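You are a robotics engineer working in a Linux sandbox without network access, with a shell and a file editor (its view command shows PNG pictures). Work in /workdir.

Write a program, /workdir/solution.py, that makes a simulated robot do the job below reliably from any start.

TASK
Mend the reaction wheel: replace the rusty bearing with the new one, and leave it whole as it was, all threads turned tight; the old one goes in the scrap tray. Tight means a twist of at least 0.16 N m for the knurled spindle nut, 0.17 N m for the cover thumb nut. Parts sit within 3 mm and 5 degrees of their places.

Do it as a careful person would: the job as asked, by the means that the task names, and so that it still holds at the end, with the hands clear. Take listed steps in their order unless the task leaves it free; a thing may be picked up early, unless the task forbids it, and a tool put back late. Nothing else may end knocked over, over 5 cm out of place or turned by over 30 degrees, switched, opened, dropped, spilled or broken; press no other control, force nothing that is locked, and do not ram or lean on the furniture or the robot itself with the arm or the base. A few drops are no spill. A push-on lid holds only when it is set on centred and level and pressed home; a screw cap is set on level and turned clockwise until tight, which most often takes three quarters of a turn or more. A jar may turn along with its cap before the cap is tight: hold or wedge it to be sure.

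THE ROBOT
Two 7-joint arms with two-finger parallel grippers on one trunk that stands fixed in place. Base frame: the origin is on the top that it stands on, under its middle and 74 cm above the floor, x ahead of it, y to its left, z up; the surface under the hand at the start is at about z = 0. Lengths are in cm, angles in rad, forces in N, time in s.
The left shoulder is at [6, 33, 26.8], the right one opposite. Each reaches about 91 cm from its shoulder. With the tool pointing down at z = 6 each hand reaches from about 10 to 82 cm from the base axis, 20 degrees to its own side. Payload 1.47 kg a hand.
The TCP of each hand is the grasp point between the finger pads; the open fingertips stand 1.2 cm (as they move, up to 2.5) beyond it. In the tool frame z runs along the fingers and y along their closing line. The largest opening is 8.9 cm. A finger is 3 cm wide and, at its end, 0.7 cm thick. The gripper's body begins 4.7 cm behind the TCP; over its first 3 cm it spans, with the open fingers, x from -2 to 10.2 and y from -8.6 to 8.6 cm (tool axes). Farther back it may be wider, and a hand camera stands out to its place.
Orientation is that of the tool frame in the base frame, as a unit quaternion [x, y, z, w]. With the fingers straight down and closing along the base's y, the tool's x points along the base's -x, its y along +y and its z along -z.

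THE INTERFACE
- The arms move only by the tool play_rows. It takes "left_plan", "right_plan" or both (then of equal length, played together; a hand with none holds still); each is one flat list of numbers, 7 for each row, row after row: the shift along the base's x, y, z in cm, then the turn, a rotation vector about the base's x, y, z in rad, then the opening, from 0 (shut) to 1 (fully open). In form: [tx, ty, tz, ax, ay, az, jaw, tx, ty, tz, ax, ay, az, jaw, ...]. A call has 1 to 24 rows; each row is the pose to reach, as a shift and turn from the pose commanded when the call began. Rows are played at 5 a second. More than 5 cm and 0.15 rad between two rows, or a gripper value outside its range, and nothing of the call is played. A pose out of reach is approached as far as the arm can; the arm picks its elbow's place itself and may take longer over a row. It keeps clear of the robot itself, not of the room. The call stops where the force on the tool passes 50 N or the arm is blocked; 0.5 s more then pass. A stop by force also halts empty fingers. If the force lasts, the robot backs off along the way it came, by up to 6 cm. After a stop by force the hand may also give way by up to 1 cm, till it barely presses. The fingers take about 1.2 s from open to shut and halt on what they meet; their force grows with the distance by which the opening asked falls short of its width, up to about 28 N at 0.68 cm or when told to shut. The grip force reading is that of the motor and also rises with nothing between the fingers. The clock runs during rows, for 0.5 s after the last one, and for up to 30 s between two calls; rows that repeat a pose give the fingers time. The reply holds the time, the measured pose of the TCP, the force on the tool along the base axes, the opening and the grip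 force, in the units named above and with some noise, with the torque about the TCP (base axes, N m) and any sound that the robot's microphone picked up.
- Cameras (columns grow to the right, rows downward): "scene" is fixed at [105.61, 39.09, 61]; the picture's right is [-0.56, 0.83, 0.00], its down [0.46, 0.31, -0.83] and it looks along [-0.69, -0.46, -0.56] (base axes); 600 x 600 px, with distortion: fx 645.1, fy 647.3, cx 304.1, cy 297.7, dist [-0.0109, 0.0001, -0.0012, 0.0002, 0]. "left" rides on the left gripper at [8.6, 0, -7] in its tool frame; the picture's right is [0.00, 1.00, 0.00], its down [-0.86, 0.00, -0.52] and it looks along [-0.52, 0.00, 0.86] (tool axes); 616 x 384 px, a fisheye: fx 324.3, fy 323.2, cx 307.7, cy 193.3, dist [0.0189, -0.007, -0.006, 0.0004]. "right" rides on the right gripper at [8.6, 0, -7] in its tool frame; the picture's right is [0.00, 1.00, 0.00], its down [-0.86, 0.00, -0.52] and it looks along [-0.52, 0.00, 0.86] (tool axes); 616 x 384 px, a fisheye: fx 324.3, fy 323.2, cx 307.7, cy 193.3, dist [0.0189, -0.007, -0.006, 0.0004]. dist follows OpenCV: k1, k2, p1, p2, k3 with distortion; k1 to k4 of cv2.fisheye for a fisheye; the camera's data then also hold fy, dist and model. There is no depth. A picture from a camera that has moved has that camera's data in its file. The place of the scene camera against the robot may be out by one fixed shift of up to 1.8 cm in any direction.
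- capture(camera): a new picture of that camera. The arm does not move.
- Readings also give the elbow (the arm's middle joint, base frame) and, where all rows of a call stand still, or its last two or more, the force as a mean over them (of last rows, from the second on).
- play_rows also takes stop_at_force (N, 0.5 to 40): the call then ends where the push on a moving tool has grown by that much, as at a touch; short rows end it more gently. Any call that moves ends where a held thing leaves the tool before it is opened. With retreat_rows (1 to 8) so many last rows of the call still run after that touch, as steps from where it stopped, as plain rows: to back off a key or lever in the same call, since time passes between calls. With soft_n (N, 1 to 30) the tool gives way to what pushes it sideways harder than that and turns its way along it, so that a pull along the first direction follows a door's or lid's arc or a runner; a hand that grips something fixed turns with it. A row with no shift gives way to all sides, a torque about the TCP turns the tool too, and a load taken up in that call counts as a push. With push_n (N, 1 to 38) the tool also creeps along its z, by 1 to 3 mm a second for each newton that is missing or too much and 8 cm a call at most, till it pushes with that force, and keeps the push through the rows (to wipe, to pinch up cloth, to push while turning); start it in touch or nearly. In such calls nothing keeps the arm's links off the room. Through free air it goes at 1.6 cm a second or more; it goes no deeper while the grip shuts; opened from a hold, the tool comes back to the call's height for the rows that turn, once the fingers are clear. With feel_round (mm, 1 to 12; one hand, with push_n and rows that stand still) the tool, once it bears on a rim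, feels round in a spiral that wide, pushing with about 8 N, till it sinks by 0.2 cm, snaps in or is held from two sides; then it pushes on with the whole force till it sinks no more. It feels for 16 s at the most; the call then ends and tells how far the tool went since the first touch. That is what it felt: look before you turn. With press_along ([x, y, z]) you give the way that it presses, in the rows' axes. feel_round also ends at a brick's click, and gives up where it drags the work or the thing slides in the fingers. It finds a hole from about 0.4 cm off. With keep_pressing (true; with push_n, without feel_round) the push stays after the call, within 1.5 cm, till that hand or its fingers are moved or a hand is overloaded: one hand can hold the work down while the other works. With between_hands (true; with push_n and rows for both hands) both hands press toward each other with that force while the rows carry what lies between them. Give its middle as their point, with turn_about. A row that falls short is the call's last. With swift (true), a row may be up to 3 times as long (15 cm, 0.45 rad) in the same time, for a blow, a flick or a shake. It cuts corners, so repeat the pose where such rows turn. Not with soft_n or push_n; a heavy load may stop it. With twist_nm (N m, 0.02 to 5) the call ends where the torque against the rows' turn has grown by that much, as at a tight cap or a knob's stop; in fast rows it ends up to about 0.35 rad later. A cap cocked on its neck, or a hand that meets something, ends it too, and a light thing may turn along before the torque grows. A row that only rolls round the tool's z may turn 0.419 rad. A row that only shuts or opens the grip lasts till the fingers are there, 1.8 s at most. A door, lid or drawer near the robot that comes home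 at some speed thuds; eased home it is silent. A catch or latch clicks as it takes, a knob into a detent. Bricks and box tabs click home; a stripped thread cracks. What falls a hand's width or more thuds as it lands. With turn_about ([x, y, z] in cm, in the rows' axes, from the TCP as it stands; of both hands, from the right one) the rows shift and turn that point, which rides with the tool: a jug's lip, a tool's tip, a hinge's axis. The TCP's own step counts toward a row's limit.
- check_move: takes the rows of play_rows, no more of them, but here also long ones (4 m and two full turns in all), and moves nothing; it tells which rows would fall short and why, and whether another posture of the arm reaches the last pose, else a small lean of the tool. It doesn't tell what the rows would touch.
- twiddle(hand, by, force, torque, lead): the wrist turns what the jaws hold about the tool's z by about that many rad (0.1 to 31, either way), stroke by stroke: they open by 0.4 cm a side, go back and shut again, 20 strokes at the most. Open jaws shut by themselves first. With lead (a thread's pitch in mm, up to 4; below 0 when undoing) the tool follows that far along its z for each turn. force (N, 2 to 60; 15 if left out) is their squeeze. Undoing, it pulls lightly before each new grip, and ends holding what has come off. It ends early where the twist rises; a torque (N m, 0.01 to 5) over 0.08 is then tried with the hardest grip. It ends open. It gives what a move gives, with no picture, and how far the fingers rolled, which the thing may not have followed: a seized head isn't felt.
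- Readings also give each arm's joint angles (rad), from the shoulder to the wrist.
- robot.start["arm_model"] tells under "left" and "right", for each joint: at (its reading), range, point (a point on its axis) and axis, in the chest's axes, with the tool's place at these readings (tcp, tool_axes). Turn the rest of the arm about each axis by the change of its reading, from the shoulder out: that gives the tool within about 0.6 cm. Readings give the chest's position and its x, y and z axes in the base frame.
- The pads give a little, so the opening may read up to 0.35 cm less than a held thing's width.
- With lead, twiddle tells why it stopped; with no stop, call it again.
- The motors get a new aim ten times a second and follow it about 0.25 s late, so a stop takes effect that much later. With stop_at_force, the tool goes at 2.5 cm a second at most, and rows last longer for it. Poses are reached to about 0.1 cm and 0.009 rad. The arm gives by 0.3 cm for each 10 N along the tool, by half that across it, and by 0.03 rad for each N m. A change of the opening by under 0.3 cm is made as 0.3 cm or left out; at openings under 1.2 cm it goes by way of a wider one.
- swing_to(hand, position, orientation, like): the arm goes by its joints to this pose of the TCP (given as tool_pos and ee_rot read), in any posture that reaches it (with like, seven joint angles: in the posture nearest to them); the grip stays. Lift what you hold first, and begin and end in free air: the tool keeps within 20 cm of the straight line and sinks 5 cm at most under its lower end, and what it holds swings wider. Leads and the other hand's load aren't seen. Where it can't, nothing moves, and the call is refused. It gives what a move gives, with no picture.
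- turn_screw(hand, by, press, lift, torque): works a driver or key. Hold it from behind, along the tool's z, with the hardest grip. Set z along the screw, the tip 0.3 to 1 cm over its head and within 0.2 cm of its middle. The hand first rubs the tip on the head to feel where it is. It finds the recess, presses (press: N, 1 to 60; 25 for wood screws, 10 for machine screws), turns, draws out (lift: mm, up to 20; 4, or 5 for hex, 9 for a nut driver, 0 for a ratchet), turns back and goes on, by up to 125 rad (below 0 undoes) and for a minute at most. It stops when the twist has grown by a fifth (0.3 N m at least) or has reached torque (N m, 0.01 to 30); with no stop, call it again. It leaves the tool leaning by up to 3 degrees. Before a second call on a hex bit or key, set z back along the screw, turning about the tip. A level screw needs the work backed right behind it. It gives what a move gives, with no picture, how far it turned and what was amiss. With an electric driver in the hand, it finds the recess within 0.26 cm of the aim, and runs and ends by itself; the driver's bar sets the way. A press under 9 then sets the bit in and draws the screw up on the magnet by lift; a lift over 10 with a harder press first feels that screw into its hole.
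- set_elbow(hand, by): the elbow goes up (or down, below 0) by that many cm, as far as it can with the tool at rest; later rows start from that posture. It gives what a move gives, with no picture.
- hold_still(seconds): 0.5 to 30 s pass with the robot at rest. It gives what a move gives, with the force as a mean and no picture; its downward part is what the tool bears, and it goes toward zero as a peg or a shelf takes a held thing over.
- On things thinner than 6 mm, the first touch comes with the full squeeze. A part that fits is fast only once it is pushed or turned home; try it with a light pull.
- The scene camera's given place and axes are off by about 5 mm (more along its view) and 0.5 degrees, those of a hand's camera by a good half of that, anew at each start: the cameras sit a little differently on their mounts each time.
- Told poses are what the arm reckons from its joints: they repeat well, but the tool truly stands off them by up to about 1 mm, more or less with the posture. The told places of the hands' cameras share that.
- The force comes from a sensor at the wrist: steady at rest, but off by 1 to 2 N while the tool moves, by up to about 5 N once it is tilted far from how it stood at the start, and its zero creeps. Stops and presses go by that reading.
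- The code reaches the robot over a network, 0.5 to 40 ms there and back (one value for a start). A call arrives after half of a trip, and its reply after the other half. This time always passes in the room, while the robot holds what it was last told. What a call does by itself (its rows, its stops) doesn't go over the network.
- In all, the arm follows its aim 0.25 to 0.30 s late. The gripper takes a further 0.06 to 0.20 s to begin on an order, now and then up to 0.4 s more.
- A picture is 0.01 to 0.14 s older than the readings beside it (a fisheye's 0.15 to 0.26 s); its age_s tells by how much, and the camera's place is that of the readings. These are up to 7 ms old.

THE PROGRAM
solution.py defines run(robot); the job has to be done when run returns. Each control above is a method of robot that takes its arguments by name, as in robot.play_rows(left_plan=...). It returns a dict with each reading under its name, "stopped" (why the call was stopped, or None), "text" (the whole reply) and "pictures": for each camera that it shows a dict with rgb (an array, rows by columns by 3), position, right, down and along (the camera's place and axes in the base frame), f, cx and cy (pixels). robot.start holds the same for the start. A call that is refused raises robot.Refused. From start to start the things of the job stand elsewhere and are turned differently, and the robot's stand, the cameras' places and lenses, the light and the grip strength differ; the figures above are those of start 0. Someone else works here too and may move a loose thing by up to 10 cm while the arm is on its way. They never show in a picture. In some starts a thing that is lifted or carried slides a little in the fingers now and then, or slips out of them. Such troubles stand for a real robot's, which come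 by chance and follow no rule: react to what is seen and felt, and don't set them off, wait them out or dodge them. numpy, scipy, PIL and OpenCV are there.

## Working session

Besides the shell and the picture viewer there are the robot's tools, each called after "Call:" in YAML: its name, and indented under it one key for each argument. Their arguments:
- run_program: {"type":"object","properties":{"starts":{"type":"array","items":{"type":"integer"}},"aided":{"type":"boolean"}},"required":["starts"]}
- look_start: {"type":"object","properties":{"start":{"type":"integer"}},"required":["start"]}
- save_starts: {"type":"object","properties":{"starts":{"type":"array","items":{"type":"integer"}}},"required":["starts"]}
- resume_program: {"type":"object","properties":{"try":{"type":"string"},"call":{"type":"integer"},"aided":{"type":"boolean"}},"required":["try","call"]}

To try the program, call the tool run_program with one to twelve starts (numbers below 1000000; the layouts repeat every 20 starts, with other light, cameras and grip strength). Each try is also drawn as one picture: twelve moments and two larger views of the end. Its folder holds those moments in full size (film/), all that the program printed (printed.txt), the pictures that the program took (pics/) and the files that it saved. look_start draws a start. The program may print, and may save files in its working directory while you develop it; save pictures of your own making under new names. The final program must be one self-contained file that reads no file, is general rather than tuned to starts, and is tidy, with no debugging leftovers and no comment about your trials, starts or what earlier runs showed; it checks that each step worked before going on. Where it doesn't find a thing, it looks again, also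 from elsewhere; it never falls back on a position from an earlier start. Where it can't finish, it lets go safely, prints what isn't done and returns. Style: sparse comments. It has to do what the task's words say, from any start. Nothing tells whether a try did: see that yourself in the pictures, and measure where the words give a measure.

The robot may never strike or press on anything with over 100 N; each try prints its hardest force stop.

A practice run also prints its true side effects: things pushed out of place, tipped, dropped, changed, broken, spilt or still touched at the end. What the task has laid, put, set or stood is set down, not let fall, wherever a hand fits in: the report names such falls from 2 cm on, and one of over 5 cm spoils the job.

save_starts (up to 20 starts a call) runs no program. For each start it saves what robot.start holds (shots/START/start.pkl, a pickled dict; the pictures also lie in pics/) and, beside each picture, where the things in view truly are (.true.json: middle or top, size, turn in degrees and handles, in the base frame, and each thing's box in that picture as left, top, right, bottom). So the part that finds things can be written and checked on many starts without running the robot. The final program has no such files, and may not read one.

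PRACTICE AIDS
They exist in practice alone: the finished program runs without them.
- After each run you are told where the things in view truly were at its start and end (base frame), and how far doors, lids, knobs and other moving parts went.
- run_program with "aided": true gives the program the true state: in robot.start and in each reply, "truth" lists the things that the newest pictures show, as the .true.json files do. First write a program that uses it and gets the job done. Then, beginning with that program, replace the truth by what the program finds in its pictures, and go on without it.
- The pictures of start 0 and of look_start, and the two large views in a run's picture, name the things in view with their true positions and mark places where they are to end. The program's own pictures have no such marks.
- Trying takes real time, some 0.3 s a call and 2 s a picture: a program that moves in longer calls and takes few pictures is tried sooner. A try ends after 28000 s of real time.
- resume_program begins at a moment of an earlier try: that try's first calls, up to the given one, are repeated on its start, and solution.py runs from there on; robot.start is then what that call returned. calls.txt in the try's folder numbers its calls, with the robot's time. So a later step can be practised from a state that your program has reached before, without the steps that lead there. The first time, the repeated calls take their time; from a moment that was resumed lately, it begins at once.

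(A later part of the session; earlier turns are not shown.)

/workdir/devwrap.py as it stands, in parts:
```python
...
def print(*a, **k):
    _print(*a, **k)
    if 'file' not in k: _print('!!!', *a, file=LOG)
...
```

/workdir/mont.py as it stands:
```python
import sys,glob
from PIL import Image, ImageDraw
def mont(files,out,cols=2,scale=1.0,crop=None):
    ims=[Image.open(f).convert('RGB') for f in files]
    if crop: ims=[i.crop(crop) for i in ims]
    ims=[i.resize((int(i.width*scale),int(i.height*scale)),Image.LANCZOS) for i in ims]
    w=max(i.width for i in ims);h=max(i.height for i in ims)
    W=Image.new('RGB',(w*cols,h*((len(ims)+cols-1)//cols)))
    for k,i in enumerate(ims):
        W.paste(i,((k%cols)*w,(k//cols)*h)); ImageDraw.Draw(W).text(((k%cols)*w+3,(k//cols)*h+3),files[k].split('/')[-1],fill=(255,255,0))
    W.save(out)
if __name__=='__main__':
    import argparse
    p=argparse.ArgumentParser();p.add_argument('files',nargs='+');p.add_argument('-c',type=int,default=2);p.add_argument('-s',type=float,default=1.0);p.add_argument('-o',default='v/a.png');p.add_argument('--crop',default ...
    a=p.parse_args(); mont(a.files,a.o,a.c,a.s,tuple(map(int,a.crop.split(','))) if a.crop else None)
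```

```bash
cd /workdir && sed -n 1540,2270p solution.py
```

```text
        strokes = [np.ptp(self.free_rolls(arm, site, 4.0)) for site in sites]
        radii = [gap(site, arm.shoulder) for site in sites]
        errands = [arm.in_range(Pose(at(p, 3), 0)) for p in (self.room.tray, self.new.place) if p is not None]
        return (3 * min(min(strokes), 2.5) + 0.3 * sum(strokes) + 0.7 * sum(errands)
                - 0.15 * max(0, 27 - min(radii)) - 0.1 * max(0, max(radii) - 50))

    def calibrate(self, high):
        """Fits the wheel's pose and the camera's mount together, from all sides and two distances."""
        room, arm = self.room, self.arm
        fit = high and Fit(high, WHEEL, room.wheel, about_z(room.wheel_yaw), [1, 1, 0.5, 0, 0, 0.1], (8, 6, 4, 3, 2))
        if fit and fit.support > 0.25:
            self.place_wheel(fit.place, fit.yaw)
        shots = list(high)
        for heights in ((12.5, 16, 12.5, 16), (15, 13, 19, 13), (20, 14, 14, 20)):
            for roll, z in zip(sorted((-2.2, -0.75, 0.75, 2.2), reverse=arm.roll > 0), heights):
                shots += self.views_over(room.wheel, z, [roll], 66)
            if len(shots) < len(high) + 3:
                continue
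            fit = Fit(shots, WHEEL, room.wheel, about_z(room.wheel_yaw),
                      [1, 1, 0.01, 0, 0, 0.1] + [0.3] * 3 + [0.005] * 3, (12, 9, 6, 4, 3, 2, 1.5))
            if fit.support > 0.35:
                arm.mount[:], arm.calibrated = fit.mount, True
                self.place_wheel(fit.place, fit.yaw)
                return
        raise Trouble("the wheel could not be measured")

    # Finding loose things

    def on_bench(self, point):
        return gap(point, self.room.wheel) < 36 or self.table_room[self.table.away(point) < 5].any()

    def open_to(self, part):
        """A test of whether the middle of the part can be at a point."""
        unsure = [p for p in self.room.parts if p is part or p in self.lost or part.large and not p.seated]
        solids = self.room.obstacles([*unsure, STAND_BAR])
        return lambda point: gap(point, part.seat) < 0.5 or self.on_bench(point) and all(
            solid.distance(point) > (-0.7 if part.large else 0.2) for solid in solids)

    def sight(self, part, shots, near, span, bases=(0.0,)):
        """Looks for the part standing upright at one of some heights, and notes where it is."""
        lift = 0.05 if self.arm.calibrated and len(bases) == 1 else 0.3
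        fit = find_standing(shots, part, near, span, bases, self.open_to(part), lift)
        if fit:
            part.place, part.axes, part.seated = fit.place, fit.axes, part.on_axis(fit, self.room.wheel_yaw)
            self.lost.discard(part)
        return fit

    def sight_fallen(self, part, shots, near, span):
        """Looks for the part lying anyhow, and notes where it is."""
        fit = find_fallen(shots, part, near, span, self.open_to(part)) if len(shots) > 1 else None
        if fit:
            part.rest_at(fit)
            if part.reversible and part.axes[:, 2] @ (UP + 0.3 * ray(self.arm.azimuth(part.place))) < 0:
                part.place, part.axes = part.flipped(part.place, part.axes)
            part.seated = False
            self.lost.discard(part)
        return fit

    def sight_on_axis(self, part, shots):
        fit = self.sight(part, shots, part.seat, 0.4, np.arange(part.seat_z, part.entry_z, 0.3))
        return fit and part.seated

    def leads(self, part, shots, near, span):
        """Points where the part seems to be, the likeliest first."""
        for hunt in self.sight_fallen, self.sight:
            if hunt(part, shots, near, span):
                yield part.centre
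        if span < 30 and len(shots) > 1:
            yield from list(filter(self.open_to(part), blobs(shots, part, near, span)))[:2]

    def search(self, part):
        """Looks for a part from ever more places, and has a closer look at whatever seems to be it."""
        room, dismissed = self.room, []
        near = room.wheel if part.place is None else part.place
        self.open_hand(Arm.OPEN)
        stations = [(self.arm, *station) for station in ((near, 18, 16), (near, 28, 28), (room.wheel, 30, 45))]
        stations += [(arm, arm.polar(42, arm.side * azimuth, 0).place, 30, 38)
                     for arm in sorted(self.arms, key=lambda a: a is not self.arm) for azimuth in (-0.6, 0.1, 0.9)]
        for arm, point, z, span in [station for station in stations if self.on_bench(station[1])]:
            self.forget(part)
            self.use(arm)
            shots = self.views_over(point, z, (-1.9, 0, 1.9), 64 if z < 20 else 54)
            if not shots:
                continue
            if room.tray is not None:
                room.tray, room.tray_yaw = spot_tray(shots, room.tray, 11) or (room.tray, room.tray_yaw)
            if gap(point, part.seat) < span and self.sight_on_axis(part, shots):
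                return
            for lead in self.leads(part, shots, point, span):
                if sum(gap(lead, other) < 2 for other in dismissed) < 2 and self.look_closely(part, lead):
                    return
                dismissed.append(lead)
        self.forget(part)
        part.place = near
        raise Hopeless(f"the {part.name} was not found")

    def forget(self, part):
        self.lost.add(part)
        part.place, part.axes, part.seated = None, np.eye(3), False

    def look_closely(self, part, centre):
        shots = self.views_over(centre, centre[2] + (12 if part.large else 9), (-1.7, 0, 1.7), 66)
        if shots and (gap(centre, part.seat) < 1 and self.sight_on_axis(part, shots)
                      or self.sight_fallen(part, shots, centre, 2 + 0.3 * part.radius)
                      or self.sight(part, shots, centre, 3)):
            return True
        self.forget(part)
        return False

    def find_tray(self):
        room = self.room
        near = room.wheel if room.tray is None else room.tray
        for point, z, span in ((near, 26, 25), (room.wheel, 33, 55), (self.arm.polar(30, 0, 0).place, 33, 50)):
            shots = self.views_over(point, z, (-1.9, 0, 1.9))
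            found = shots and spot_tray(shots, point, span)
            if found:
                room.tray, room.tray_yaw = found
                return
        raise Trouble("the scrap tray was not found")

    # Picking up and laying down

    def open_hand(self, opening):
        if abs(self.arm.opening - opening) > 0.05:
            self.arm.set_opening(opening)

    def grip_pose(self, part, arms, grips, width, opening):
        options = [(cost + 12 * (arm is not self.main), arm, pose)
                   for arm in arms for cost, pose in grips(part, arm.azimuth(part.centre))
                   if pose.lowest_tip(width) > 0]
        return self.best_pose(options, opening, [part, "wheel"] if part.seated else [part], 0.05, width)

    def plan_grip(self, part, arms):
        """The pose at which to take a part, its width between the fingers, and their opening on the way down."""
        for grips, width, play in kinds_of_grip(part):
            with contextlib.suppress(OutOfReach):
                return self.grip_pose(part, arms, grips, width, width + play), width, width + play
        if len(arms) > 1 and not (part.large or part.seated):
            self.drag_clear(part)
        raise OutOfReach(f"the {part.name} lay so that the hand could not take it")

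    def drag_clear(self, part):
        """Pinches a small part anyhow and slides it to where there is more room, or lifts it out of a hollow."""
        width = math.hypot(part.width, part.height)
        pose = self.grip_pose(part, self.arms, rough_grips, part.width, width + 0.6)
        arm = self.arm

        def merit(shift):
            goal = pose.place + shift
            rooms = self.room.clearances(arm, [pose.moved(k * shift) for k in (0.15, 0.4, 0.7, 1)], width, [part])
            return (np.minimum(rooms, 3).sum() + 10 * min(*rooms, 0) - max(abs(gap(goal, arm.shoulder) - 43), 15)
                    + min(self.table_room.flat[self.table.away(goal).argmin()], 4) - 0.6 * norm(shift)
                    - 5 * sum(gap(goal, other.place) < 4 for other in self.failed_poses))

        shift = max((size * ray(angle) for size in (5, 9) for angle in np.arange(24) * PI / 12), key=merit)
        self.failed_poses.append(pose)
        self.travel(pose.raised(HOVER))
        self.open_hand(width + 0.6)
        self.come_down(pose, part, width)
        self.lost.add(part)
        arm.play([arm.pose] * 2, [0, 0])
        walled_in = self.room.over_plate(part.centre) or self.room.in_tray(part.centre)
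        if walled_in and min(abs(arm.width - part.width), abs(arm.width - part.height)) < 0.2:
            arm.load = Load(part, arm.width).note(arm, part.place, part.axes)
            return self.lift(part)
        arm.play(arm.pose.toward(arm.pose.moved(shift), 0.5), stop_at_force=10)
        part.place = part.place + shift
        self.let_go(1.0)

    def pick_up(self, part, arms):
        found_in_place = False
        for _ in range(4):
            pose, width, opening = self.plan_grip(part, arms)
            self.travel(pose.raised(HOVER))
            if not part.standing:
                break
            self.open_hand(max(opening, 7.0))
            believed, ears = at(part.place, 0), bearing_of(part.axes[:, 0])
            shots = [self.look()]
            if not (self.sight(part, shots, believed, 1.5) or self.sight(part, shots, believed, 13)):
                if found_in_place:
                    break
                self.search(part)
                found_in_place = gap(part.place, believed) < 1.2
                continue
            part.place = at(part.place, 0)
            swing = wrap(bearing_of(part.axes[:, 0]) - ears, PI) * part.keyed
            if gap(part.place, believed) < 1.2 and abs(swing) < 0.15:
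                pose = Pose(part.place + about_z(swing) @ (pose.place - believed), pose.heading + swing, pose.lean)
                break
        else:
            raise Trouble(f"the {part.name} does not stay where it is seen")
        self.open_hand(opening)
        self.come_down(pose, part, width)
        self.close_on(part, width)
        self.lift(part)

    def come_down(self, pose, part, width):
        """Brings the open fingers down round a part. Where they stop a little short, they centre it and go on."""
        arm, z = self.arm, pose.place[2]
        arm.settle(pose.raised(2.8 if part.tilt < 0.1 else 3.8), 0.06)
        if not arm.feel_to(z, 7, 0.45):
            return
        if arm.pose.place[2] < z + 0.6 and not part.seated:
            arm.play([arm.pose] * 2, [0, width + 0.3])
            arm.feel_to(z, 5)
            return
        arm.feel_to(arm.pose.place[2] + 3, 20, 0.5)
        if not part.seated:
            self.lost.add(part)
            self.failed_poses.append(pose)
        raise Trouble(f"the fingers met something at the {part.name}")

    def check_grip(self, part, width):
        if not -0.35 < self.arm.width - width < (0.35 if part.large else 0.2):
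            self.open_hand(max(self.arm.width, width) + 0.6)
            self.lost.add(part)
            raise Trouble(f"the fingers missed the {part.name}")

    def close_on(self, part, width):
        arm, free_force = self.arm, self.arm.force
        arm.play([arm.pose] * 2, [0, 0])
        self.check_grip(part, width)
        arm.load = Load(part, width).note(arm, part.place, part.axes)
        if part.seated and norm((arm.force - free_force)[:2]) > 3:
            self.give_way()

    def lift(self, part):
        """Draws the held part straight up, off its pin if it sits on one."""
        arm = self.arm
        on_wheel = self.room.over_plate(part.centre)
        top = arm.pose.place[2] + on_wheel * max(part.entry_z + 0.6 - part.centre[2] + part.height / 2, 0.0)
        for _ in range(5):
            if arm.pose.place[2] > top - 0.05 or not arm.feel_to(top, 14, 0.4):
                break
            self.give_way()
        else:
            raise Trouble(f"the {part.name} sticks")
        part.seated = False
        arm.go(arm.pose.raised(1.2 if on_wheel else 3.4), 1.7)

    def give_way(self):
        """Moves sideways with whatever pushes on the held part."""
        arm = self.arm
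        shift = np.clip(0.015 * at(arm.pause(), 0), -0.15, 0.15)
        arm.go(arm.pose.moved(shift))

    def check_load(self):
        """Measures how the held part has slid or turned in the fingers. Returns whether it was seen."""
        arm, load, part = self.arm, self.arm.load, self.arm.load.part
        shots = [self.look()]
        place, axes = arm.place + arm.axes @ load.offset, arm.axes @ load.axes
        if part.pitch and self.something_fell:
            on_head = fit_held(shots, part, part.body, *part.flipped(place, axes))
            if shows_underside(shots, part, on_head):
                load.note(arm, on_head.place, on_head.axes)
                return True
        fit = with_ears(shots, part, fit_held(shots, part, part.shape, place, axes), 0.4)
        if fit is None or fit.support < 0.35:
            return False
        offset = (fit.place - arm.place) @ arm.axes
        if norm(fit.axes[:, 2] - axes[:, 2]) > 0.035:
            load.note(arm, fit.place, fit.axes)
        else:
            twist = wrap(fit.yaw - bearing_of(axes[:, 0]))
            load.offset = np.where(np.abs(offset - load.offset) > (0.2, np.inf, 0.2), offset, load.offset)
            load.axes = load.axes @ about_z(twist)
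        return True

    def free_spots(self, part, arms):
        """Places on bare table for a part: roomy, near the wheel, and with nothing to be carried over on the way."""
        room, points = self.room, self.table.points(0.0)
        space = np.min([o.distance(points) for o in room.obstacles([part])]
                       + [self.table.away(spot) - 4 for spot in [room.tray, *self.taken_spots]], axis=0)
        space = np.minimum(space, self.table_room) - part.radius
        score = np.minimum(space, 5.5) - 0.15 * self.table.away(room.wheel) - 50 * (space < 1.5)
        for arm in arms:
            radius = self.table.away(arm.shoulder)
            score -= 30 * np.maximum(0.3 - (points[..., 0] - arm.shoulder[0]) / (radius + 1), 0)
            score -= 0.5 * np.maximum(np.abs(radius - 43) - 15, 0) + 50 * (np.abs(radius - 44) > 24)
        for tall in ROBOT_BLOCKS + [room.leaflet] * bool(room.leaflet):
            score -= 0.4 * np.maximum(13 - tall.distance(points + 10 * UP), 0)
        ways = points - room.wheel
        for other in [p for p in room.parts if p is not part and p.place is not None and not p.seated]:
            share = np.clip(ways @ (other.place - room.wheel) / ((ways ** 2).sum(-1) + 1), 0, 1)
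            passing = np.linalg.norm(room.wheel + ways * share[..., None] - at(other.place, 0), axis=-1)
            score -= 3 * (passing < part.radius + other.radius + 1)
        return [at(xy, 0) for xy, _ in self.table.peaks(score, 5, 8, -20)]

    def put_aside(self, part, arms=None):
        """Lays a part on a free bit of table that the given arms can reach."""
< truncated lines 292-430 >
...0, 46), (0, -7, 7, -14, 14), (20, 26, 32, 38), (0, 0.3, -0.3))
        for *point, swing in sorted(spots, key=cost):
            ways = {}
            for arm in self.arms:
                aside, _, ahead = (arm.load or Load(part)).centre
                end = Pose(point, swing - arm.side * PI / 2, PI / 2).shifted(-aside, -ahead)
                behind = end.shifted(ahead=-16).place
                ways[arm] = [Pose(behind, end.heading, lean) for lean in np.linspace(0, PI / 2, 4)]
                ways[arm] += [end.shifted(ahead=-3), end]
            if all(all(map(arm.in_range, way)) and self.room.clearances(arm, way, 6.0).min() > 4
                   for arm, way in ways.items()):
                return ways
        raise OutOfReach(f"no room to turn the {part.name} over")

    def pass_over(self, part):
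        """The hand that holds a part by its underside gives it to the other, which takes it by its top."""
        giver, taker = sorted(self.arms, key=lambda arm: arm is not self.arm)
        ways = self.meeting_ways(part)
        for pose in ways[giver]:
            self.travel(pose)
        self.arm = taker
        self.open_hand(part.width + 2.4)
        for pose in ways[taker][:-1]:
            self.travel(pose)
        if taker.play(taker.pose.toward(ways[taker][-1], 0.4), stop_at_force=6):
            taker.go(taker.pose.shifted(ahead=-0.2))
        taker.play([taker.pose] * 2, [0, 0])
        self.check_grip(part, part.width)
        giver.load, taker.load = None, Load(part)
        giver.set_opening(giver.width + 0.5)
        self.draw_apart()

    def draw_apart(self):
        """Both hands back off from their meeting and hang straight again; an empty one is parked."""
        for arm in sorted(self.arms, key=lambda arm: bool(arm.load)):
            self.arm = arm
            if arm.pose.lean > 1.2:
                arm.play([arm.pose.shifted(ahead=-by) for by in (0.7, 2, 5, 8, 11, 14, 14)])
            self.straighten()
            if not arm.load:
                with contextlib.suppress(OutOfReach):
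                    self.travel(self.parked(arm))

    # Threads

    def over_thread(self, nut, z):
        """Goes over a nut's thread. Returns the headings between which the hand can roll there."""
        arm, site, width = self.arm, at(nut.seat, z), nut.width + 1.0
        low, high = self.free_rolls(arm, site, width)
        options = [(abs(h - (low + high) / 2), arm, Pose(site, h)) for h in np.linspace(low, high, 9)]
        middle = self.best_pose(options, width, ["wheel", STAND_BAR])
        self.travel(middle.raised(HOVER), [nut])
        arm.tend_elbow(middle)
        arm.go(middle.raised(4.0), rest=1)
        low, high = self.free_rolls(arm, site, width, arm.roll - arm.roll_for(middle))
        ends = []
        for end, spare in ((low, -0.25), (high, 0.25)):
            followed = (h for h in np.linspace(end, middle.heading, 9)[:-1]
                        if arm.can_follow([middle] + middle.toward(middle.rolled_to(h + spare), swing=0.3)))
            ends.append(next(followed, middle.heading))
        if ends[1] - ends[0] < 0.6:
            raise Trouble(f"no room to turn the {nut.name}")
        return ends

    def stroke(self, nut, heading, step=0.4):
        """Rows that roll the hand to a heading and follow the thread's pitch."""
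        pose = self.arm.pose
        end = Pose(pose.place + nut.pitch * (heading - pose.heading) / (2 * PI) * UP, heading)
        return pose.toward(end, swing=step)

    def roll_back(self, nut, heading):
        """Opens the fingers and rolls back on the thread's axis. Returns the force reading of the free hand."""
        arm = self.arm
        pose = Pose(at(nut.seat, nut.place[2] + nut.grip), arm.pose.heading)
        rows = [pose, pose] + pose.toward(pose.rolled_to(heading), swing=0.4)
        arm.play(rows + rows[-1:] * 2, [arm.opening] + [nut.width + 0.9] * (len(rows) + 1))
        return arm.force

    def held_down(self, rows, free_force):
        """Plays the rows with shut fingers, then pulls a little: is the nut still on its thread?"""
        pulled = rows[-1].raised(0.3)
        self.arm.play(rows + [pulled] * 4, [0] * (len(rows) + 4))
        return self.arm.force[2] - free_force[2] < -1.7

    def unscrew(self, nut):
        arm = self.arm
        self.open_hand(nut.width + 1.2)
        low, high = self.over_thread(nut, nut.place[2] + nut.grip)
        arm.play([arm.pose] + arm.pose.toward(arm.pose.rolled_to(low), swing=0.4))
        self.come_down(Pose(nut.place + nut.grip * UP, low), nut, nut.width)
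        free_force = arm.pause()
        for _ in range(math.ceil(80 / (high - low))):
            rows = [arm.pose] + self.stroke(nut, high)
            held = self.held_down(rows, free_force)
            self.check_grip(nut, nut.width)
            nut.place = at(nut.seat, min(rows[-1].place[2] - nut.grip, nut.start_z))
            if (not held or nut.place[2] >= nut.start_z) and not arm.feel_to(arm.pose.place[2] + 0.8, 5, 0.2):
                nut.place = at(nut.seat, arm.place[2] - nut.grip)
                arm.load = Load(nut).note(arm, nut.place, nut.axes)
                return self.lift(nut)
            free_force = self.roll_back(nut, low)
        raise Trouble(f"the {nut.name} does not come off")

    def feel_for_hole(self, force):
        arm = self.arm
        arm.play([arm.pose] * 2, push_n=force, feel_round=4)

    def underside(self):
        return (self.arm.place + self.arm.axes @ self.arm.load.offset)[2]

    def start_thread(self, nut):
        """Sets the held nut on its thread and turns it until it has caught. Returns the stroke's headings."""
        arm, load = self.arm, self.arm.load
        low, high = self.over_thread(nut, nut.entry_z + load.offset[2] - 1.0)
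        arm.play(arm.pose.toward(arm.pose.rolled_to(high), swing=0.13) + [arm.pose.rolled_to(high)] * 2)
        self.confirm_load()
        for attempt in range(2):
            arm.settle(load.pose_for(at(nut.seat, nut.entry_z + 0.4), high))
            arm.feel_to(nut.start_z + load.offset[2] - 0.4, 3, 0.13)
            if attempt or self.underside() > nut.start_z + 0.3:
                self.feel_for_hole(6)
            if self.underside() < nut.start_z + 0.3:
                pose = Pose(arm.pose.place, arm.pose.heading)
                arm.play([pose] + pose.toward(pose.rolled_to(low), swing=0.3), push_n=4, twist_nm=0.12)
                depth = self.underside()
                arm.go(arm.pose.raised(0.15))
                if arm.feel_to(arm.pose.place[2] + 0.8, 5, 0.12) and self.underside() < depth + 0.35:
                    nut.place, nut.seated, arm.load = at(nut.seat, min(depth, nut.start_z)), True, None
                    return low, high
            arm.go(arm.pose.at_height(nut.entry_z + load.offset[2] + 0.9), 0.7)
            arm.play(arm.pose.toward(Pose(arm.pose.place, high), swing=0.13))
        self.put_aside(nut)
        raise Trouble(f"the {nut.name} does not catch its thread")

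    def screw_on(self, nut):
        arm = self.arm
        if arm.load:
            low, high = self.start_thread(nut)
        else:
            self.open_hand(nut.width + 1.2)
            low, high = self.over_thread(nut, nut.place[2] + nut.grip)
            self.come_down(Pose(at(nut.seat, nut.place[2] + nut.grip), arm.pose.heading), nut, nut.width)
        down = nut.place[2] < nut.seat_z + 0.05
        for _ in range(math.ceil(80 / (high - low))):
            if down and self.tighten(nut, low, high):
                nut.place = nut.seat
                return self.let_go(1.2)
            self.roll_back(nut, high)
            arm.play([arm.pose] * 2, [0, 0])
            self.check_grip(nut, nut.width)
            down = arm.play(self.stroke(nut, low), twist_nm=0.1)
            nut.place = at(nut.seat, max(nut.place[2] - nut.pitch * (high - arm.pose.heading) / (2 * PI), nut.seat_z))
        raise Trouble(f"the {nut.name} does not get tight")

    def tighten(self, nut, low, high):
        """Turns with the hardest grip until the nut stands still under more twist than is asked for."""
        for i, twist in enumerate(TIGHT_TWISTS):
            start = min((low + high) / 2 + 0.35, high) - 0.17 * (i % 3)
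            self.roll_back(nut, start)
            if self.arm.twist(min(0.7, start - low), twist, nut.pitch):
                return True
        return False

    # Putting the wheel together

    def confirm_load(self):
        """Before an insertion: a part that sits badly in the fingers is laid down to be taken afresh."""
        load = self.arm.load
        load.part.unseen = 0 if self.check_load() else load.part.unseen + 1
        if load.part.unseen == 1 or load.askew:
            self.put_aside(load.part)
            raise Trouble(f"the {load.part.name} shifted in the fingers")

    def slide_on(self, part):
        arm, load = self.arm, self.arm.load
        azimuth, above = arm.azimuth(part.seat), at(part.seat, part.entry_z + 2.0)
        headings = azimuth + np.arange(-2.1, 2.2, 0.3)
        if part.keyed:
            headings = headings_along(ray(load.heading_for(self.room.wheel_yaw)), azimuth)
        pose = self.best_pose([(0, arm, load.pose_for(part.seat, h)) for h in headings], part.width + 1.2, ["wheel"])
        self.travel(load.pose_for(above, pose.heading))
        self.confirm_load()
        heading = pose.heading + part.keyed * wrap(load.heading_for(self.room.wheel_yaw) - pose.heading, PI)
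        for _ in range(2):
            arm.go(load.pose_for(at(part.seat, part.entry_z + 1.2), heading))
            arm.settle(load.pose_for(at(part.seat, part.entry_z + 0.4), heading))
            for _ in range(4):
                arm.feel_to(arm.pose.place[2] - self.underside() + part.seat_z - 0.5, 4, 0.2)
                if self.underside() < part.seat_z + 0.3:
                    part.place, part.axes, part.seated = part.seat, about_z(self.room.wheel_yaw), True
                    return self.let_go(1.2)
                self.feel_for_hole(7)
            part.place = at(part.seat, self.underside())
            self.lift(part)
            self.confirm_load()
        self.put_aside(part)
        raise Trouble(f"the {part.name} does not go down")

    def check_seat(self, part):
        """Measures the part's height on its axis."""
        above = part.seat_z + part.grip + HOVER + 2
        for again in (False, True):
            shots = self.views_over(part.seat, above, (-1.2, 1.2), 66) if again else [self.look()]
            play, reaches = (0.25, (5, 4, 3, 2, 1.5)) if len(shots) > 1 else (0.06, (3, 2, 1.5))
            fits = [Fit(shots, part.shape, part.seat + z * UP, part.axes, [play, play, 0.2, 0, 0, 0], reaches)
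                    for z in np.arange(0, part.entry_z - part.seat_z + 0.3, 0.3) if shots]
            fit = with_ears(shots, part, max((f for f in fits if f.support > 0.35), default=None,
                                             key=lambda f: f.support - 0.03 * f.place[2]))
            if fit and abs(fit.place[2] - part.seat_z) < 0.25 and part.on_axis(fit, self.room.wheel_yaw):
                return
        if fit:
            part.place, part.axes = at(part.seat, fit.place[2]), fit.axes
            self.put_aside(part)
        else:
            self.lost.add(part)
        raise Trouble(f"the {part.name} does not sit right")

    def put_on(self, part):
        if part in self.lost and not self.arm.load:
            self.search(part)
        if not part.seated:
            self.hold_well(part, self.main)
        self.use(self.main)
        if part.pitch:
            self.screw_on(part)
        elif self.arm.load:
            self.slide_on(part)
        self.check_seat(part)

    # The whole job

    def back_off(self):
        """After trouble: gets the hand into free air, leaving a part that is stuck where it is."""
        if any(arm.pose.lean > 1.2 for arm in self.arms):
            self.draw_apart()
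        arm = self.arm
        with contextlib.suppress(OutOfReach):
            arm.play([arm.pose])
        if not arm.load and arm.opening == 0:
            self.open_hand(min(arm.width + 1.0, Arm.OPEN))
        for unwind in (0, 0.6, 0.6):
            with contextlib.suppress(OutOfReach):
                if unwind:
                    arm.go(arm.pose.rolled_to(arm.pose.heading - math.copysign(unwind, arm.roll)))
                if arm.pose.place[2] < 12.5 and arm.feel_to(13, 14, 0.4) and arm.load:
                    self.lost.add(arm.load.part)
                    arm.load.part.place, arm.load = at(arm.place, 0), None
                    self.open_hand(min(arm.width + 1.0, Arm.OPEN))
                    arm.feel_to(13, 14, 0.4)
                return self.straighten()

    def persist(self, step, part):
        """Does a step, and after trouble takes it up again from wherever the part then is."""
        troubles = []
        while len(troubles) + 3 * troubles.count(Hopeless) < PATIENCE:
            try:
                if troubles:
                    self.back_off()
                if troubles[-2:] == [OutOfReach] * 2:
                    self.arm.reset_posture()
                return step(part)
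            except (Trouble, self.robot.Refused) as trouble:
                print(trouble)
                troubles.append(type(trouble))
                self.something_fell |= isinstance(trouble, Slipped)
                if isinstance(trouble, OutOfReach):
                    self.failed_poses.append(self.arm.pose)
                if isinstance(trouble, (Slipped, OutOfReach)) and not (self.arm.load or part.seated):
                    self.lost.add(part)
        raise Trouble(f"giving up on the {part.name}")

    def steps(self):
        off = [(f"take off the {p.name}", self.put_aside, p) for p in self.stack[:-1]]
        on = [(f"fit the {p.name}", self.put_on, p) for p in [self.new, *self.stack[-2::-1]]]
        again = [("check that the first thumb nut is still tight", self.put_on, self.thumb_nuts[1])]
        return off + [("lay the rusty bearing in the tray", self.scrap, self.old)] + on + again

    def withdraw(self):
        """Sets down what is held and takes the hand clear."""
        arm = self.arm
        for action in (self.back_off, lambda: arm.load and self.put_aside(arm.load.part),
                       lambda: arm.load and (arm.feel_to(2.4, 5, 0.4), self.let_go(1.2)),
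                       lambda: self.travel(self.parked(arm))):
            try:
                action()
            except (Trouble, self.robot.Refused) as trouble:
                print(trouble)


def run(robot):
    job = Job(robot)
    steps = job.steps()
    try:
        job.survey()
        while steps:
            job.persist(*steps[0][1:])
            steps.pop(0)
    except Exception as trouble:
        print(f"Stopped: {trouble}. Not done: {'; '.join(name for name, _, _ in steps)}.")
    job.withdraw()
    if not steps:
        print("The wheel is mended and the rusty bearing lies in the tray.")
```

```bash
cd /workdir && cat > solution.py <<'EOF'
def run(robot):
    s = robot.start
    print(s["stopped"])
    print(s["text"])
EOF
python3 mont.py runs/077_start570/pics/537_left.png runs/077_start570/pics/551_left.png runs/077_start570/pics/555_left.png runs/077_start570/pics/559_left.png -c 2 -s 1 -o v/x570.png
```

```text
(no output)
```

Call:
resume_program:
  try: "077_start570"
  call: 494

```text
start 570: the program ran to its end; ended at 814 s after 0 calls; force stops 0; side effects: none; picture: runs/078_start570/film.png
truly, at the start (base frame, cm): new bearing middle [28.5, 40.4, 0.7], turned 24.0 degrees; domed wheel cover middle [21.3, 10.5, 6.9], turned -90.0 degrees; cover thumb nut middle [21.3, 17.3, 6.6], turned -90.0 degrees; cover thumb nut middle [21.3, 3.7, 6.6], turned -90.0 degrees; scrap top [19.1, -22.6, 0.4], turned -78.0 degrees; leaflet middle [48.3, 5.5, 13.3], turned -81.0 degrees; wiring chart middle [78.6, 10.5, 13.3], turned 90.0 degrees
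truly, at the end (base frame, cm): new bearing middle [21.3, 10.5, 3.7], turned -102.0 degrees; domed wheel cover middle [21.3, 10.4, 6.9], turned -90.0 degrees; cover thumb nut middle [21.3, 17.3, 7.1], turned -176.0 degrees; cover thumb nut middle [22.5, -7.5, 1.0], turned -104.0 degrees; rusty bearing middle [19.4, -22.2, 1.1], turned -142.0 degrees; scrap top [19.1, -22.6, 0.4], turned -78.0 degrees; leaflet middle [48.3, 5.5, 13.3], turned -81.0 degrees; scrap tray middle [19.1, -22.6, 1.3], turned -78.0 degrees
None
time_s: 813.9
left_tool_pos: [21.23, 17.29, 9.0]
left_ee_rot: [-0.482, 0.876, -0.001, -0.002]
left_wrist_force: [0.6, 0.6, 0.5]
left_mean force: [0.61, 0.43, 0.18]
left_wrist_torque: [-0.08, 0.09, 0.01]
left_grip_width: 3.36
left_gripper_force: 0.0
left_joint angles: [-1.737, 0.904, 2.358, 3.033, -0.726, 0.979, -0.827]
left_elbow: [6.21, 54.01, 47.91]
right_tool_pos: [28.89, -52.35, 37.99]
right_ee_rot: [0.939, -0.343, -0.001, 0.001]
right_wrist_force: [-0.4, 0.7, 0.0]
right_mean force: [-0.3, 0.52, -0.14]
right_wrist_torque: [-0.08, -0.08, 0.0]
right_grip_width: 4.77
right_gripper_force: 0.0
right_joint angles: [0.504, -0.89, -0.66, 2.086, -0.513, 1.799, 0.625]
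right_elbow: [-10.1, -45.5, 48.51]
left joints allow a turn about the tool's z of: [0.0, -4.363]
chest position: [-0.01, 0.0, 26.8]
chest axes: [[1.0, 0.0, 0.0], [0.0, 1.0, 0.0], [0.0, 0.0, 1.0]]
stops so far: 1
```

```bash
cd /workdir && cp cand_077.py solution.py
```

```text
(no output)
```

View /workdir/v/x570.png

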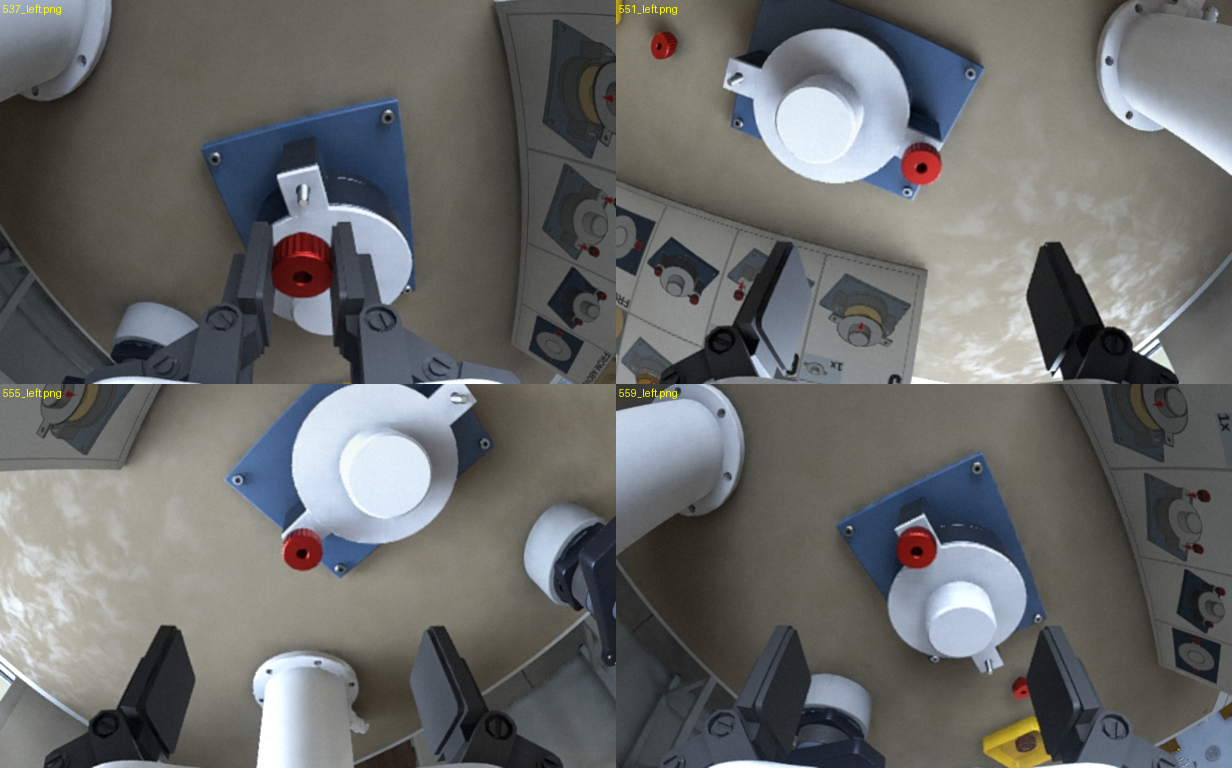

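```bash
cd /workdir && cmp solution.py cand_077.py && echo same
```

```text
same
```

Call:
run_program:
  starts: [571,572,574,575,576,577,578,579,607]

```text
start 571: the simulator could not run this start; take another

start 572: the program ran to its end; ended at 994 s after 512 calls; force stops 0; side effects: none; picture: runs/079_start572/film.png
truly, at the start (base frame, cm): new bearing middle [61.8, 9.1, 0.7], turned 6.0 degrees; domed wheel cover middle [45.5, 3.7, 6.9], turned -180.0 degrees; cover thumb nut middle [52.3, 3.7, 6.6], turned -180.0 degrees; cover thumb nut middle [38.7, 3.7, 6.6], turned -180.0 degrees; scrap top [18.4, -8.5, 0.4], turned -159.0 degrees; leaflet middle [55.3, -16.4, 13.3], turned 178.0 degrees; scrap tray middle [18.4, -8.5, 1.3], turned -159.0 degrees; wiring chart middle [45.5, -53.6, 13.3], turned 0.0 degrees
truly, at the end (base frame, cm): domed wheel cover middle [45.5, 3.7, 6.9], turned 180.0 degrees; cover thumb nut middle [52.3, 3.7, 6.6], turned -77.0 degrees; cover thumb nut middle [38.7, 3.7, 6.6], turned -81.0 degrees; rusty bearing middle [18.4, -8.3, 1.1], turned 145.0 degrees; scrap top [18.4, -8.5, 0.4], turned -159.0 degrees; wiring chart middle [45.5, -53.6, 13.3], turned 0.0 degrees
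The wheel is mended and the rusty bearing lies in the tray.

start 574: the program ran to its end; ended at 1046 s after 572 calls; force stops 0; side effects: none; picture: runs/079_start574/film.png
truly, at the start (base frame, cm): new bearing middle [70.8, -1.6, 0.7], turned 92.0 degrees; domed wheel cover middle [55.5, 3.7, 6.9], turned -180.0 degrees; cover thumb nut middle [62.3, 3.7, 6.6], turned -180.0 degrees; cover thumb nut middle [48.7, 3.7, 6.6], turned -180.0 degrees; scrap top [37.8, 7.5, 0.4], turned 148.0 degrees; scrap tray middle [37.8, 7.5, 1.3], turned 148.0 degrees; leaflet middle [62.5, -18.3, 13.3], turned 174.0 degrees
truly, at the end (base frame, cm): domed wheel cover middle [55.5, 3.6, 6.9], turned 180.0 degrees; cover thumb nut middle [62.3, 3.7, 6.6], turned -89.0 degrees; cover thumb nut middle [48.7, 3.7, 6.6], turned -76.0 degrees; rusty bearing middle [37.7, 7.5, 1.1], turned 103.0 degrees; scrap top [37.8, 7.5, 0.4], turned 148.0 degrees; wiring chart middle [55.5, -53.6, 13.3], turned 0.0 degrees
the fingers missed the cover
The wheel is mended and the rusty bearing lies in the tray.

start 575: the program ran to its end; ended at 986 s after 542 calls; force stops 0; side effects: none; picture: runs/079_start575/film.png
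truly, at the start (base frame, cm): new bearing middle [36.5, 14.8, 0.7], turned 29.0 degrees; domed wheel cover middle [45.5, 3.7, 6.9], turned -180.0 degrees; cover thumb nut middle [52.3, 3.7, 6.6], turned -180.0 degrees; cover thumb nut middle [38.7, 3.7, 6.6], turned -180.0 degrees; scrap top [23.2, 9.9, 0.4], turned 160.0 degrees; leaflet middle [55.4, -15.0, 13.3], turned -180.0 degrees; scrap tray middle [23.2, 9.9, 1.3], turned 160.0 degrees
truly, at the end (base frame, cm): domed wheel cover middle [45.5, 3.7, 6.9], turned 180.0 degrees; cover thumb nut middle [52.3, 3.7, 6.6], turned -81.0 degrees; cover thumb nut middle [38.7, 3.7, 6.6], turned -80.0 degrees; rusty bearing middle [23.2, 9.9, 1.1], turned 113.0 degrees; scrap top [23.2, 9.9, 0.4], turned 160.0 degrees; wiring chart middle [45.5, -53.6, 13.3], turned 0.0 degrees
the fingers missed the new bearing
The wheel is mended and the rusty bearing lies in the tray.

start 576: the program ran to its end; ended at 961 s after 515 calls; force stops 0; side effects: none; picture: runs/079_start576/film.png
truly, at the start (base frame, cm): new bearing middle [43.5, 29.0, 0.7], turned -34.0 degrees; domed wheel cover middle [29.6, 13.6, 6.9], turned -135.0 degrees; cover thumb nut middle [34.4, 18.4, 6.6], turned -135.0 degrees; cover thumb nut middle [24.7, 8.8, 6.6], turned -135.0 degrees; scrap top [21.0, -0.3, 0.4], turned 109.0 degrees; leaflet middle [45.9, -5.0, 13.3], turned -130.0 degrees; scrap tray middle [21.0, -0.3, 1.3], turned 109.0 degrees; wiring chart middle [70.1, -27.0, 13.3], turned 45.0 degrees
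truly, at the end (base frame, cm): domed wheel cover middle [29.6, 13.6, 6.9], turned -135.0 degrees; cover thumb nut middle [34.4, 18.4, 6.6], turned -34.0 degrees; cover thumb nut middle [24.7, 8.8, 6.6], turned -22.0 degrees; rusty bearing middle [21.2, -0.1, 1.1], turned -76.0 degrees; scrap top [21.0, -0.3, 0.4], turned 109.0 degrees
The wheel is mended and the rusty bearing lies in the tray.

start 577: the program ran to its end; ended at 1059 s after 543 calls; force stops 0; side effects: none; picture: runs/079_start577/film.png
truly, at the start (base frame, cm): new bearing middle [38.5, 14.3, 0.7], turned -36.0 degrees; domed wheel cover middle [29.6, 20.6, 6.9], turned -135.0 degrees; cover thumb nut middle [34.4, 25.5, 6.6], turned -135.0 degrees; cover thumb nut middle [24.7, 15.8, 6.6], turned -135.0 degrees; scrap top [13.7, 8.2, 0.4], turned -180.0 degrees; leaflet middle [51.2, 4.6, 13.3], turned -133.0 degrees; scrap tray middle [13.7, 8.2, 1.3], turned -180.0 degrees
truly, at the end (base frame, cm): domed wheel cover middle [29.6, 20.5, 6.9], turned -135.0 degrees; cover thumb nut middle [34.4, 25.5, 6.6], turned -35.0 degrees; cover thumb nut middle [24.7, 15.8, 6.6], turned -37.0 degrees; rusty bearing middle [13.8, 8.3, 1.1], turned 163.0 degrees; scrap top [13.7, 8.2, 0.4], turned -180.0 degrees
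The wheel is mended and the rusty bearing lies in the tray.

start 578: the program ran to its end; ended at 1006 s after 528 calls; force stops 0; side effects: none; picture: runs/079_start578/film.png
truly, at the start (base frame, cm): new bearing middle [69.0, 6.2, 0.7], turned 26.0 degrees; domed wheel cover middle [55.5, 3.7, 6.9], turned -180.0 degrees; cover thumb nut middle [62.3, 3.7, 6.6], turned -180.0 degrees; cover thumb nut middle [48.7, 3.7, 6.6], turned -180.0 degrees; scrap top [28.3, -6.3, 0.4], turned 152.0 degrees; scrap tray middle [28.3, -6.3, 1.3], turned 152.0 degrees; leaflet middle [64.2, -21.3, 13.3], turned -170.0 degrees
truly, at the end (base frame, cm): domed wheel cover middle [55.6, 3.8, 6.9], turned -180.0 degrees; cover thumb nut middle [62.3, 3.7, 6.6], turned -81.0 degrees; cover thumb nut middle [48.7, 3.7, 6.6], turned -86.0 degrees; rusty bearing middle [28.3, -6.5, 1.1], turned 103.0 degrees; scrap top [28.4, -6.3, 0.4], turned 152.0 degrees; wiring chart middle [55.5, -53.6, 13.3], turned 0.0 degrees
the flywheel slipped out of the fingers
The wheel is mended and the rusty bearing lies in the tray.

start 579: the program ran to its end; ended at 1012 s after 537 calls; force stops 0; side effects: none; picture: runs/079_start579/film.png
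truly, at the start (base frame, cm): new bearing middle [44.3, 29.7, 0.7], turned 6.0 degrees; domed wheel cover middle [33.1, 17.1, 6.9], turned -135.0 degrees; cover thumb nut middle [37.9, 21.9, 6.6], turned -135.0 degrees; cover thumb nut middle [28.3, 12.3, 6.6], turned -135.0 degrees; scrap top [14.6, 2.4, 0.4], turned -144.0 degrees; leaflet middle [53.0, 1.0, 13.3], turned -144.0 degrees; wiring chart middle [73.6, -23.4, 13.3], turned 45.0 degrees
truly, at the end (base frame, cm): domed wheel cover middle [33.2, 17.1, 6.9], turned -135.0 degrees; cover thumb nut middle [37.9, 21.9, 6.6], turned -33.0 degrees; cover thumb nut middle [28.3, 12.3, 6.6], turned -42.0 degrees; rusty bearing middle [14.6, 2.6, 1.1], turned -145.0 degrees; scrap top [14.6, 2.4, 0.4], turned -144.0 degrees
The wheel is mended and the rusty bearing lies in the tray.

start 607: the program ran to its end; ended at 1417 s after 842 calls; force stops 0; side effects: none; picture: runs/079_start607/film.png
truly, at the start (base frame, cm): new bearing middle [20.0, -13.2, 0.7], turned -2.0 degrees; domed wheel cover middle [8.7, -10.5, 6.9], turned 90.0 degrees; cover thumb nut middle [8.7, -17.3, 6.6], turned 90.0 degrees; cover thumb nut middle [8.7, -3.7, 6.6], turned 90.0 degrees; scrap top [11.4, 12.7, 0.4], turned -145.0 degrees
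truly, at the end (base frame, cm): new bearing middle [8.7, -10.5, 3.7], turned 162.0 degrees; domed wheel cover middle [8.7, -10.5, 6.9], turned 90.0 degrees; cover thumb nut middle [8.7, -17.3, 6.6], turned -127.0 degrees; cover thumb nut middle [8.7, -3.7, 6.6], turned 111.0 degrees; rusty bearing middle [11.5, 12.6, 1.1], turned 152.0 degrees; scrap top [11.4, 12.7, 0.4], turned -145.0 degrees
the rusty bearing slipped out of the fingers
no clear way for the right arm to [12. 13. 13.]
no clear way for the right arm to [12. 13. 13.]
the new bearing slipped out of the fingers
The wheel is mended and the rusty bearing lies in the tray.
```

```bash
cd /workdir; ls *.md *.txt 2>/dev/null; grep -rl "cover thumb nut middle" --include=*.txt --include=*.md --include=*.log . 2>/dev/null | head; grep -n "TIGHT_TWISTS\|pitch=" solution.py; grep -n "def twist" -A32 solution.py; awk '{printf "%s:%s:%s ", $1,$2,substr($4,1,5)} NR%10==0{print ""}' runs/079_start607/calls.txt | tail -25
```

```text
1346:TIGHT_TWISTS = (0.25, 0.25, 0.25, 0.22, 0.22, 0.19)
2125:        for i, twist in enumerate(TIGHT_TWISTS):
1136:    def twist(self, by, torque, pitch):
1137-        """Turns what lies between the fingers clockwise. Returns whether it stood still under the torque."""
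1138-        reply = self.robot.twiddle(hand=self.name, by=by, force=60, torque=torque, lead=10 * pitch)
1139-        self.read(reply)
1140-        self.aim_at_reading()
1141-        self.opening = self.width
1142-        return "rose to the torque" in (reply["stopped"] or "") and abs(float(reply["fingers rolled"])) < 0.08
1143-
1144-    def reset_posture(self):
1145-        """Goes high up and swings by the joints into the posture that the arm began with.
1146-
1147-        Where no swing is found on the spot, leaning outward unbends a backward wrist, and from far out one is easier.
1148-        """
1149-        leaning, far = Pose(self.polar(52, 0, 38).place, 0, 1.5), self.polar(58, -0.3 * self.side, 36)
1150-        for start in [self.pose.at_height(34)] + [leaning] * (self.bend < 0) + [far]:
1151-            with contextlib.suppress(OutOfReach):
1152-                self.play(self.pose.toward(start, pivot=self.shoulder) + [start])
1153-            azimuth = self.azimuth(self.place)
1154-            goals = itertools.product((30, 35, 41), (azimuth, azimuth / 2, self.side / 2))
1155-            if self.place[2] < 25 or any(self.swing_home(*goal) for goal in goals):
1156-                return
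1157-
1158-    def swing_home(self, radius, azimuth):
1159-        goal = self.polar(radius, azimuth, 36)
1160-        try:
1161-            self.read(self.robot.swing_to(hand=self.name, position=goal.place.tolist(), like=self.home,
1162-                                          orientation=Rotation.from_matrix(goal.axes).as_quat().tolist()))
1163-        except self.robot.Refused:
1164-            return False
1165-        self.aim_at_reading()
1166-        return self.bend > 0 and abs(self.swivel) < PI / 2
1167-
1168-    def pause(self):
601:946.8:play_ 602:948.0:play_ 603:949.9:play_ 604:951.7:play_ 605:952.7:play_ 606:952.7:check 607:952.8:check 608:957.1:play_ 609:958.1:play_ 610:958.1:check 
611:958.1:check 612:959.9:play_ 613:960.9:hold_ 614:960.9:captu 615:962.2:play_ 616:963.8:play_ 617:966.6:play_ 618:967.7:play_ 619:968.4:play_ 620:969.5:play_ 
621:971.4:play_ 622:973.2:play_ 623:974.4:play_ 624:976.5:play_ 625:977.9:play_ 626:979.1:play_ 627:981.2:play_ 628:982.8:play_ 629:984.0:play_ 630:986.2:play_ 
631:987.5:play_ 632:988.7:play_ 633:990.9:play_ 634:992.2:play_ 635:993.4:play_ 636:995.8:play_ 637:997.1:play_ 638:998.3:play_ 639:1000.7:play_ 640:1002.0:play_ 
641:1003.2:play_ 642:1005.6:play_ 643:1007.0:play_ 644:1008.1:play_ 645:1010.5:play_ 646:1012.1:play_ 647:1013.2:play_ 648:1015.6:play_ 649:1017.0:play_ 650:1018.1:play_ 
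651:1020.5:play_ 652:1022.1:play_ 653:1023.2:play_ 654:1025.4:play_ 655:1027.2:play_ 656:1028.4:play_ 657:1030.5:play_ 658:1031.9:play_ 659:1033.1:play_ 660:1035.4:play_ 
661:1037.0:play_ 662:1038.2:play_ 663:1040.5:play_ 664:1042.1:play_ 665:1043.3:play_ 666:1045.5:play_ 667:1047.0:play_ 668:1048.2:play_ 669:1050.6:play_ 670:1051.9:play_ 
671:1053.1:play_ 672:1055.5:play_ 673:1056.8:play_ 674:1058.0:play_ 675:1060.4:play_ 676:1061.8:play_ 677:1062.9:play_ 678:1065.3:play_ 679:1066.7:play_ 680:1067.8:play_ 
681:1070.2:play_ 682:1071.8:play_ 683:1072.9:play_ 684:1075.1:play_ 685:1076.7:play_ 686:1078.2:play_ 687:1080.4:play_ 688:1081.8:play_ 689:1083.0:play_ 690:1085.3:play_ 
691:1086.9:play_ 692:1088.1:play_ 693:1090.2:play_ 694:1091.8:play_ 695:1093.0:play_ 696:1095.1:play_ 697:1096.7:play_ 698:1097.9:play_ 699:1100.0:play_ 700:1101.6:play_ 
701:1102.8:play_ 702:1105.2:play_ 703:1106.7:play_ 704:1108.0:play_ 705:1110.4:play_ 706:1111.9:play_ 707:1113.5:play_ 708:1115.7:play_ 709:1117.0:play_ 710:1118.3:play_ 
711:1120.5:play_ 712:1121.8:play_ 713:1123.0:play_ 714:1125.2:play_ 715:1126.6:play_ 716:1127.8:play_ 717:1130.2:play_ 718:1131.8:play_ 719:1132.9:play_ 720:1135.1:play_ 
721:1136.7:play_ 722:1137.8:play_ 723:1140.2:play_ 724:1141.6:play_ 725:1142.8:play_ 726:1145.1:play_ 727:1146.7:play_ 728:1147.9:play_ 729:1150.0:play_ 730:1151.6:play_ 
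731:1152.8:play_ 732:1155.1:play_ 733:1156.5:play_ 734:1157.7:play_ 735:1160.0:play_ 736:1161.6:play_ 737:1162.8:play_ 738:1165.2:play_ 739:1166.7:play_ 740:1167.9:play_ 
741:1170.3:play_ 742:1171.7:play_ 743:1172.8:play_ 744:1175.2:play_ 745:1176.6:play_ 746:1178.0:play_ 747:1179.9:play_ 748:1193.6:twidd 749:1195.2:play_ 750:1208.8:twidd 
751:1210.1:play_ 752:1212.0:play_ 753:1213.0:hold_ 754:1213.1:captu 755:1213.2:check 756:1213.3:check 757:1217.2:play_ 758:1218.4:play_ 759:1219.4:hold_ 760:1219.4:captu 
761:1220.6:play_ 762:1221.8:play_ 763:1223.8:play_ 764:1225.3:play_ 765:1226.3:play_ 766:1226.4:check 767:1226.4:check 768:1229.4:play_ 769:1230.8:set_e 770:1231.8:play_ 
771:1231.8:check 772:1231.8:check 773:1231.8:check 774:1236.6:play_ 775:1237.6:hold_ 776:1237.6:captu 777:1238.9:play_ 778:1240.7:play_ 779:1245.3:play_ 780:1246.3:play_ 
781:1247.1:play_ 782:1248.2:play_ 783:1250.1:play_ 784:1251.7:play_ 785:1254.5:play_ 786:1258.4:play_ 787:1260.0:play_ 788:1263.2:play_ 789:1267.0:play_ 790:1268.5:play_ 
791:1271.7:play_ 792:1275.7:play_ 793:1277.0:play_ 794:1279.8:play_ 795:1283.6:play_ 796:1284.9:play_ 797:1287.7:play_ 798:1291.7:play_ 799:1293.0:play_ 800:1295.8:play_ 
801:1299.8:play_ 802:1301.2:play_ 803:1303.9:play_ 804:1307.9:play_ 805:1309.3:play_ 806:1312.4:play_ 807:1316.4:play_ 808:1317.8:play_ 809:1320.5:play_ 810:1324.3:play_ 
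811:1325.9:play_ 812:1327.4:play_ 813:1329.3:play_ 814:1344.2:twidd 815:1346.0:play_ 816:1359.8:twidd 817:1361.3:play_ 818:1374.5:twidd 819:1375.8:play_ 820:1377.8:play_ 
821:1378.8:hold_ 822:1378.8:captu 823:1379.8:play_ 824:1379.8:check 825:1381.3:set_e 826:1381.3:check 827:1386.1:play_ 828:1387.0:play_ 829:1387.1:check 830:1387.1:check 
831:1388.0:play_ 832:1390.0:play_ 833:1391.6:play_ 834:1405.1:twidd 835:1406.5:play_ 836:1408.4:play_ 837:1409.4:hold_ 838:1409.4:captu 839:1410.2:play_ 840:1410.4:check 
841:1415.8:play_ 842:1416.5:play_ 
```

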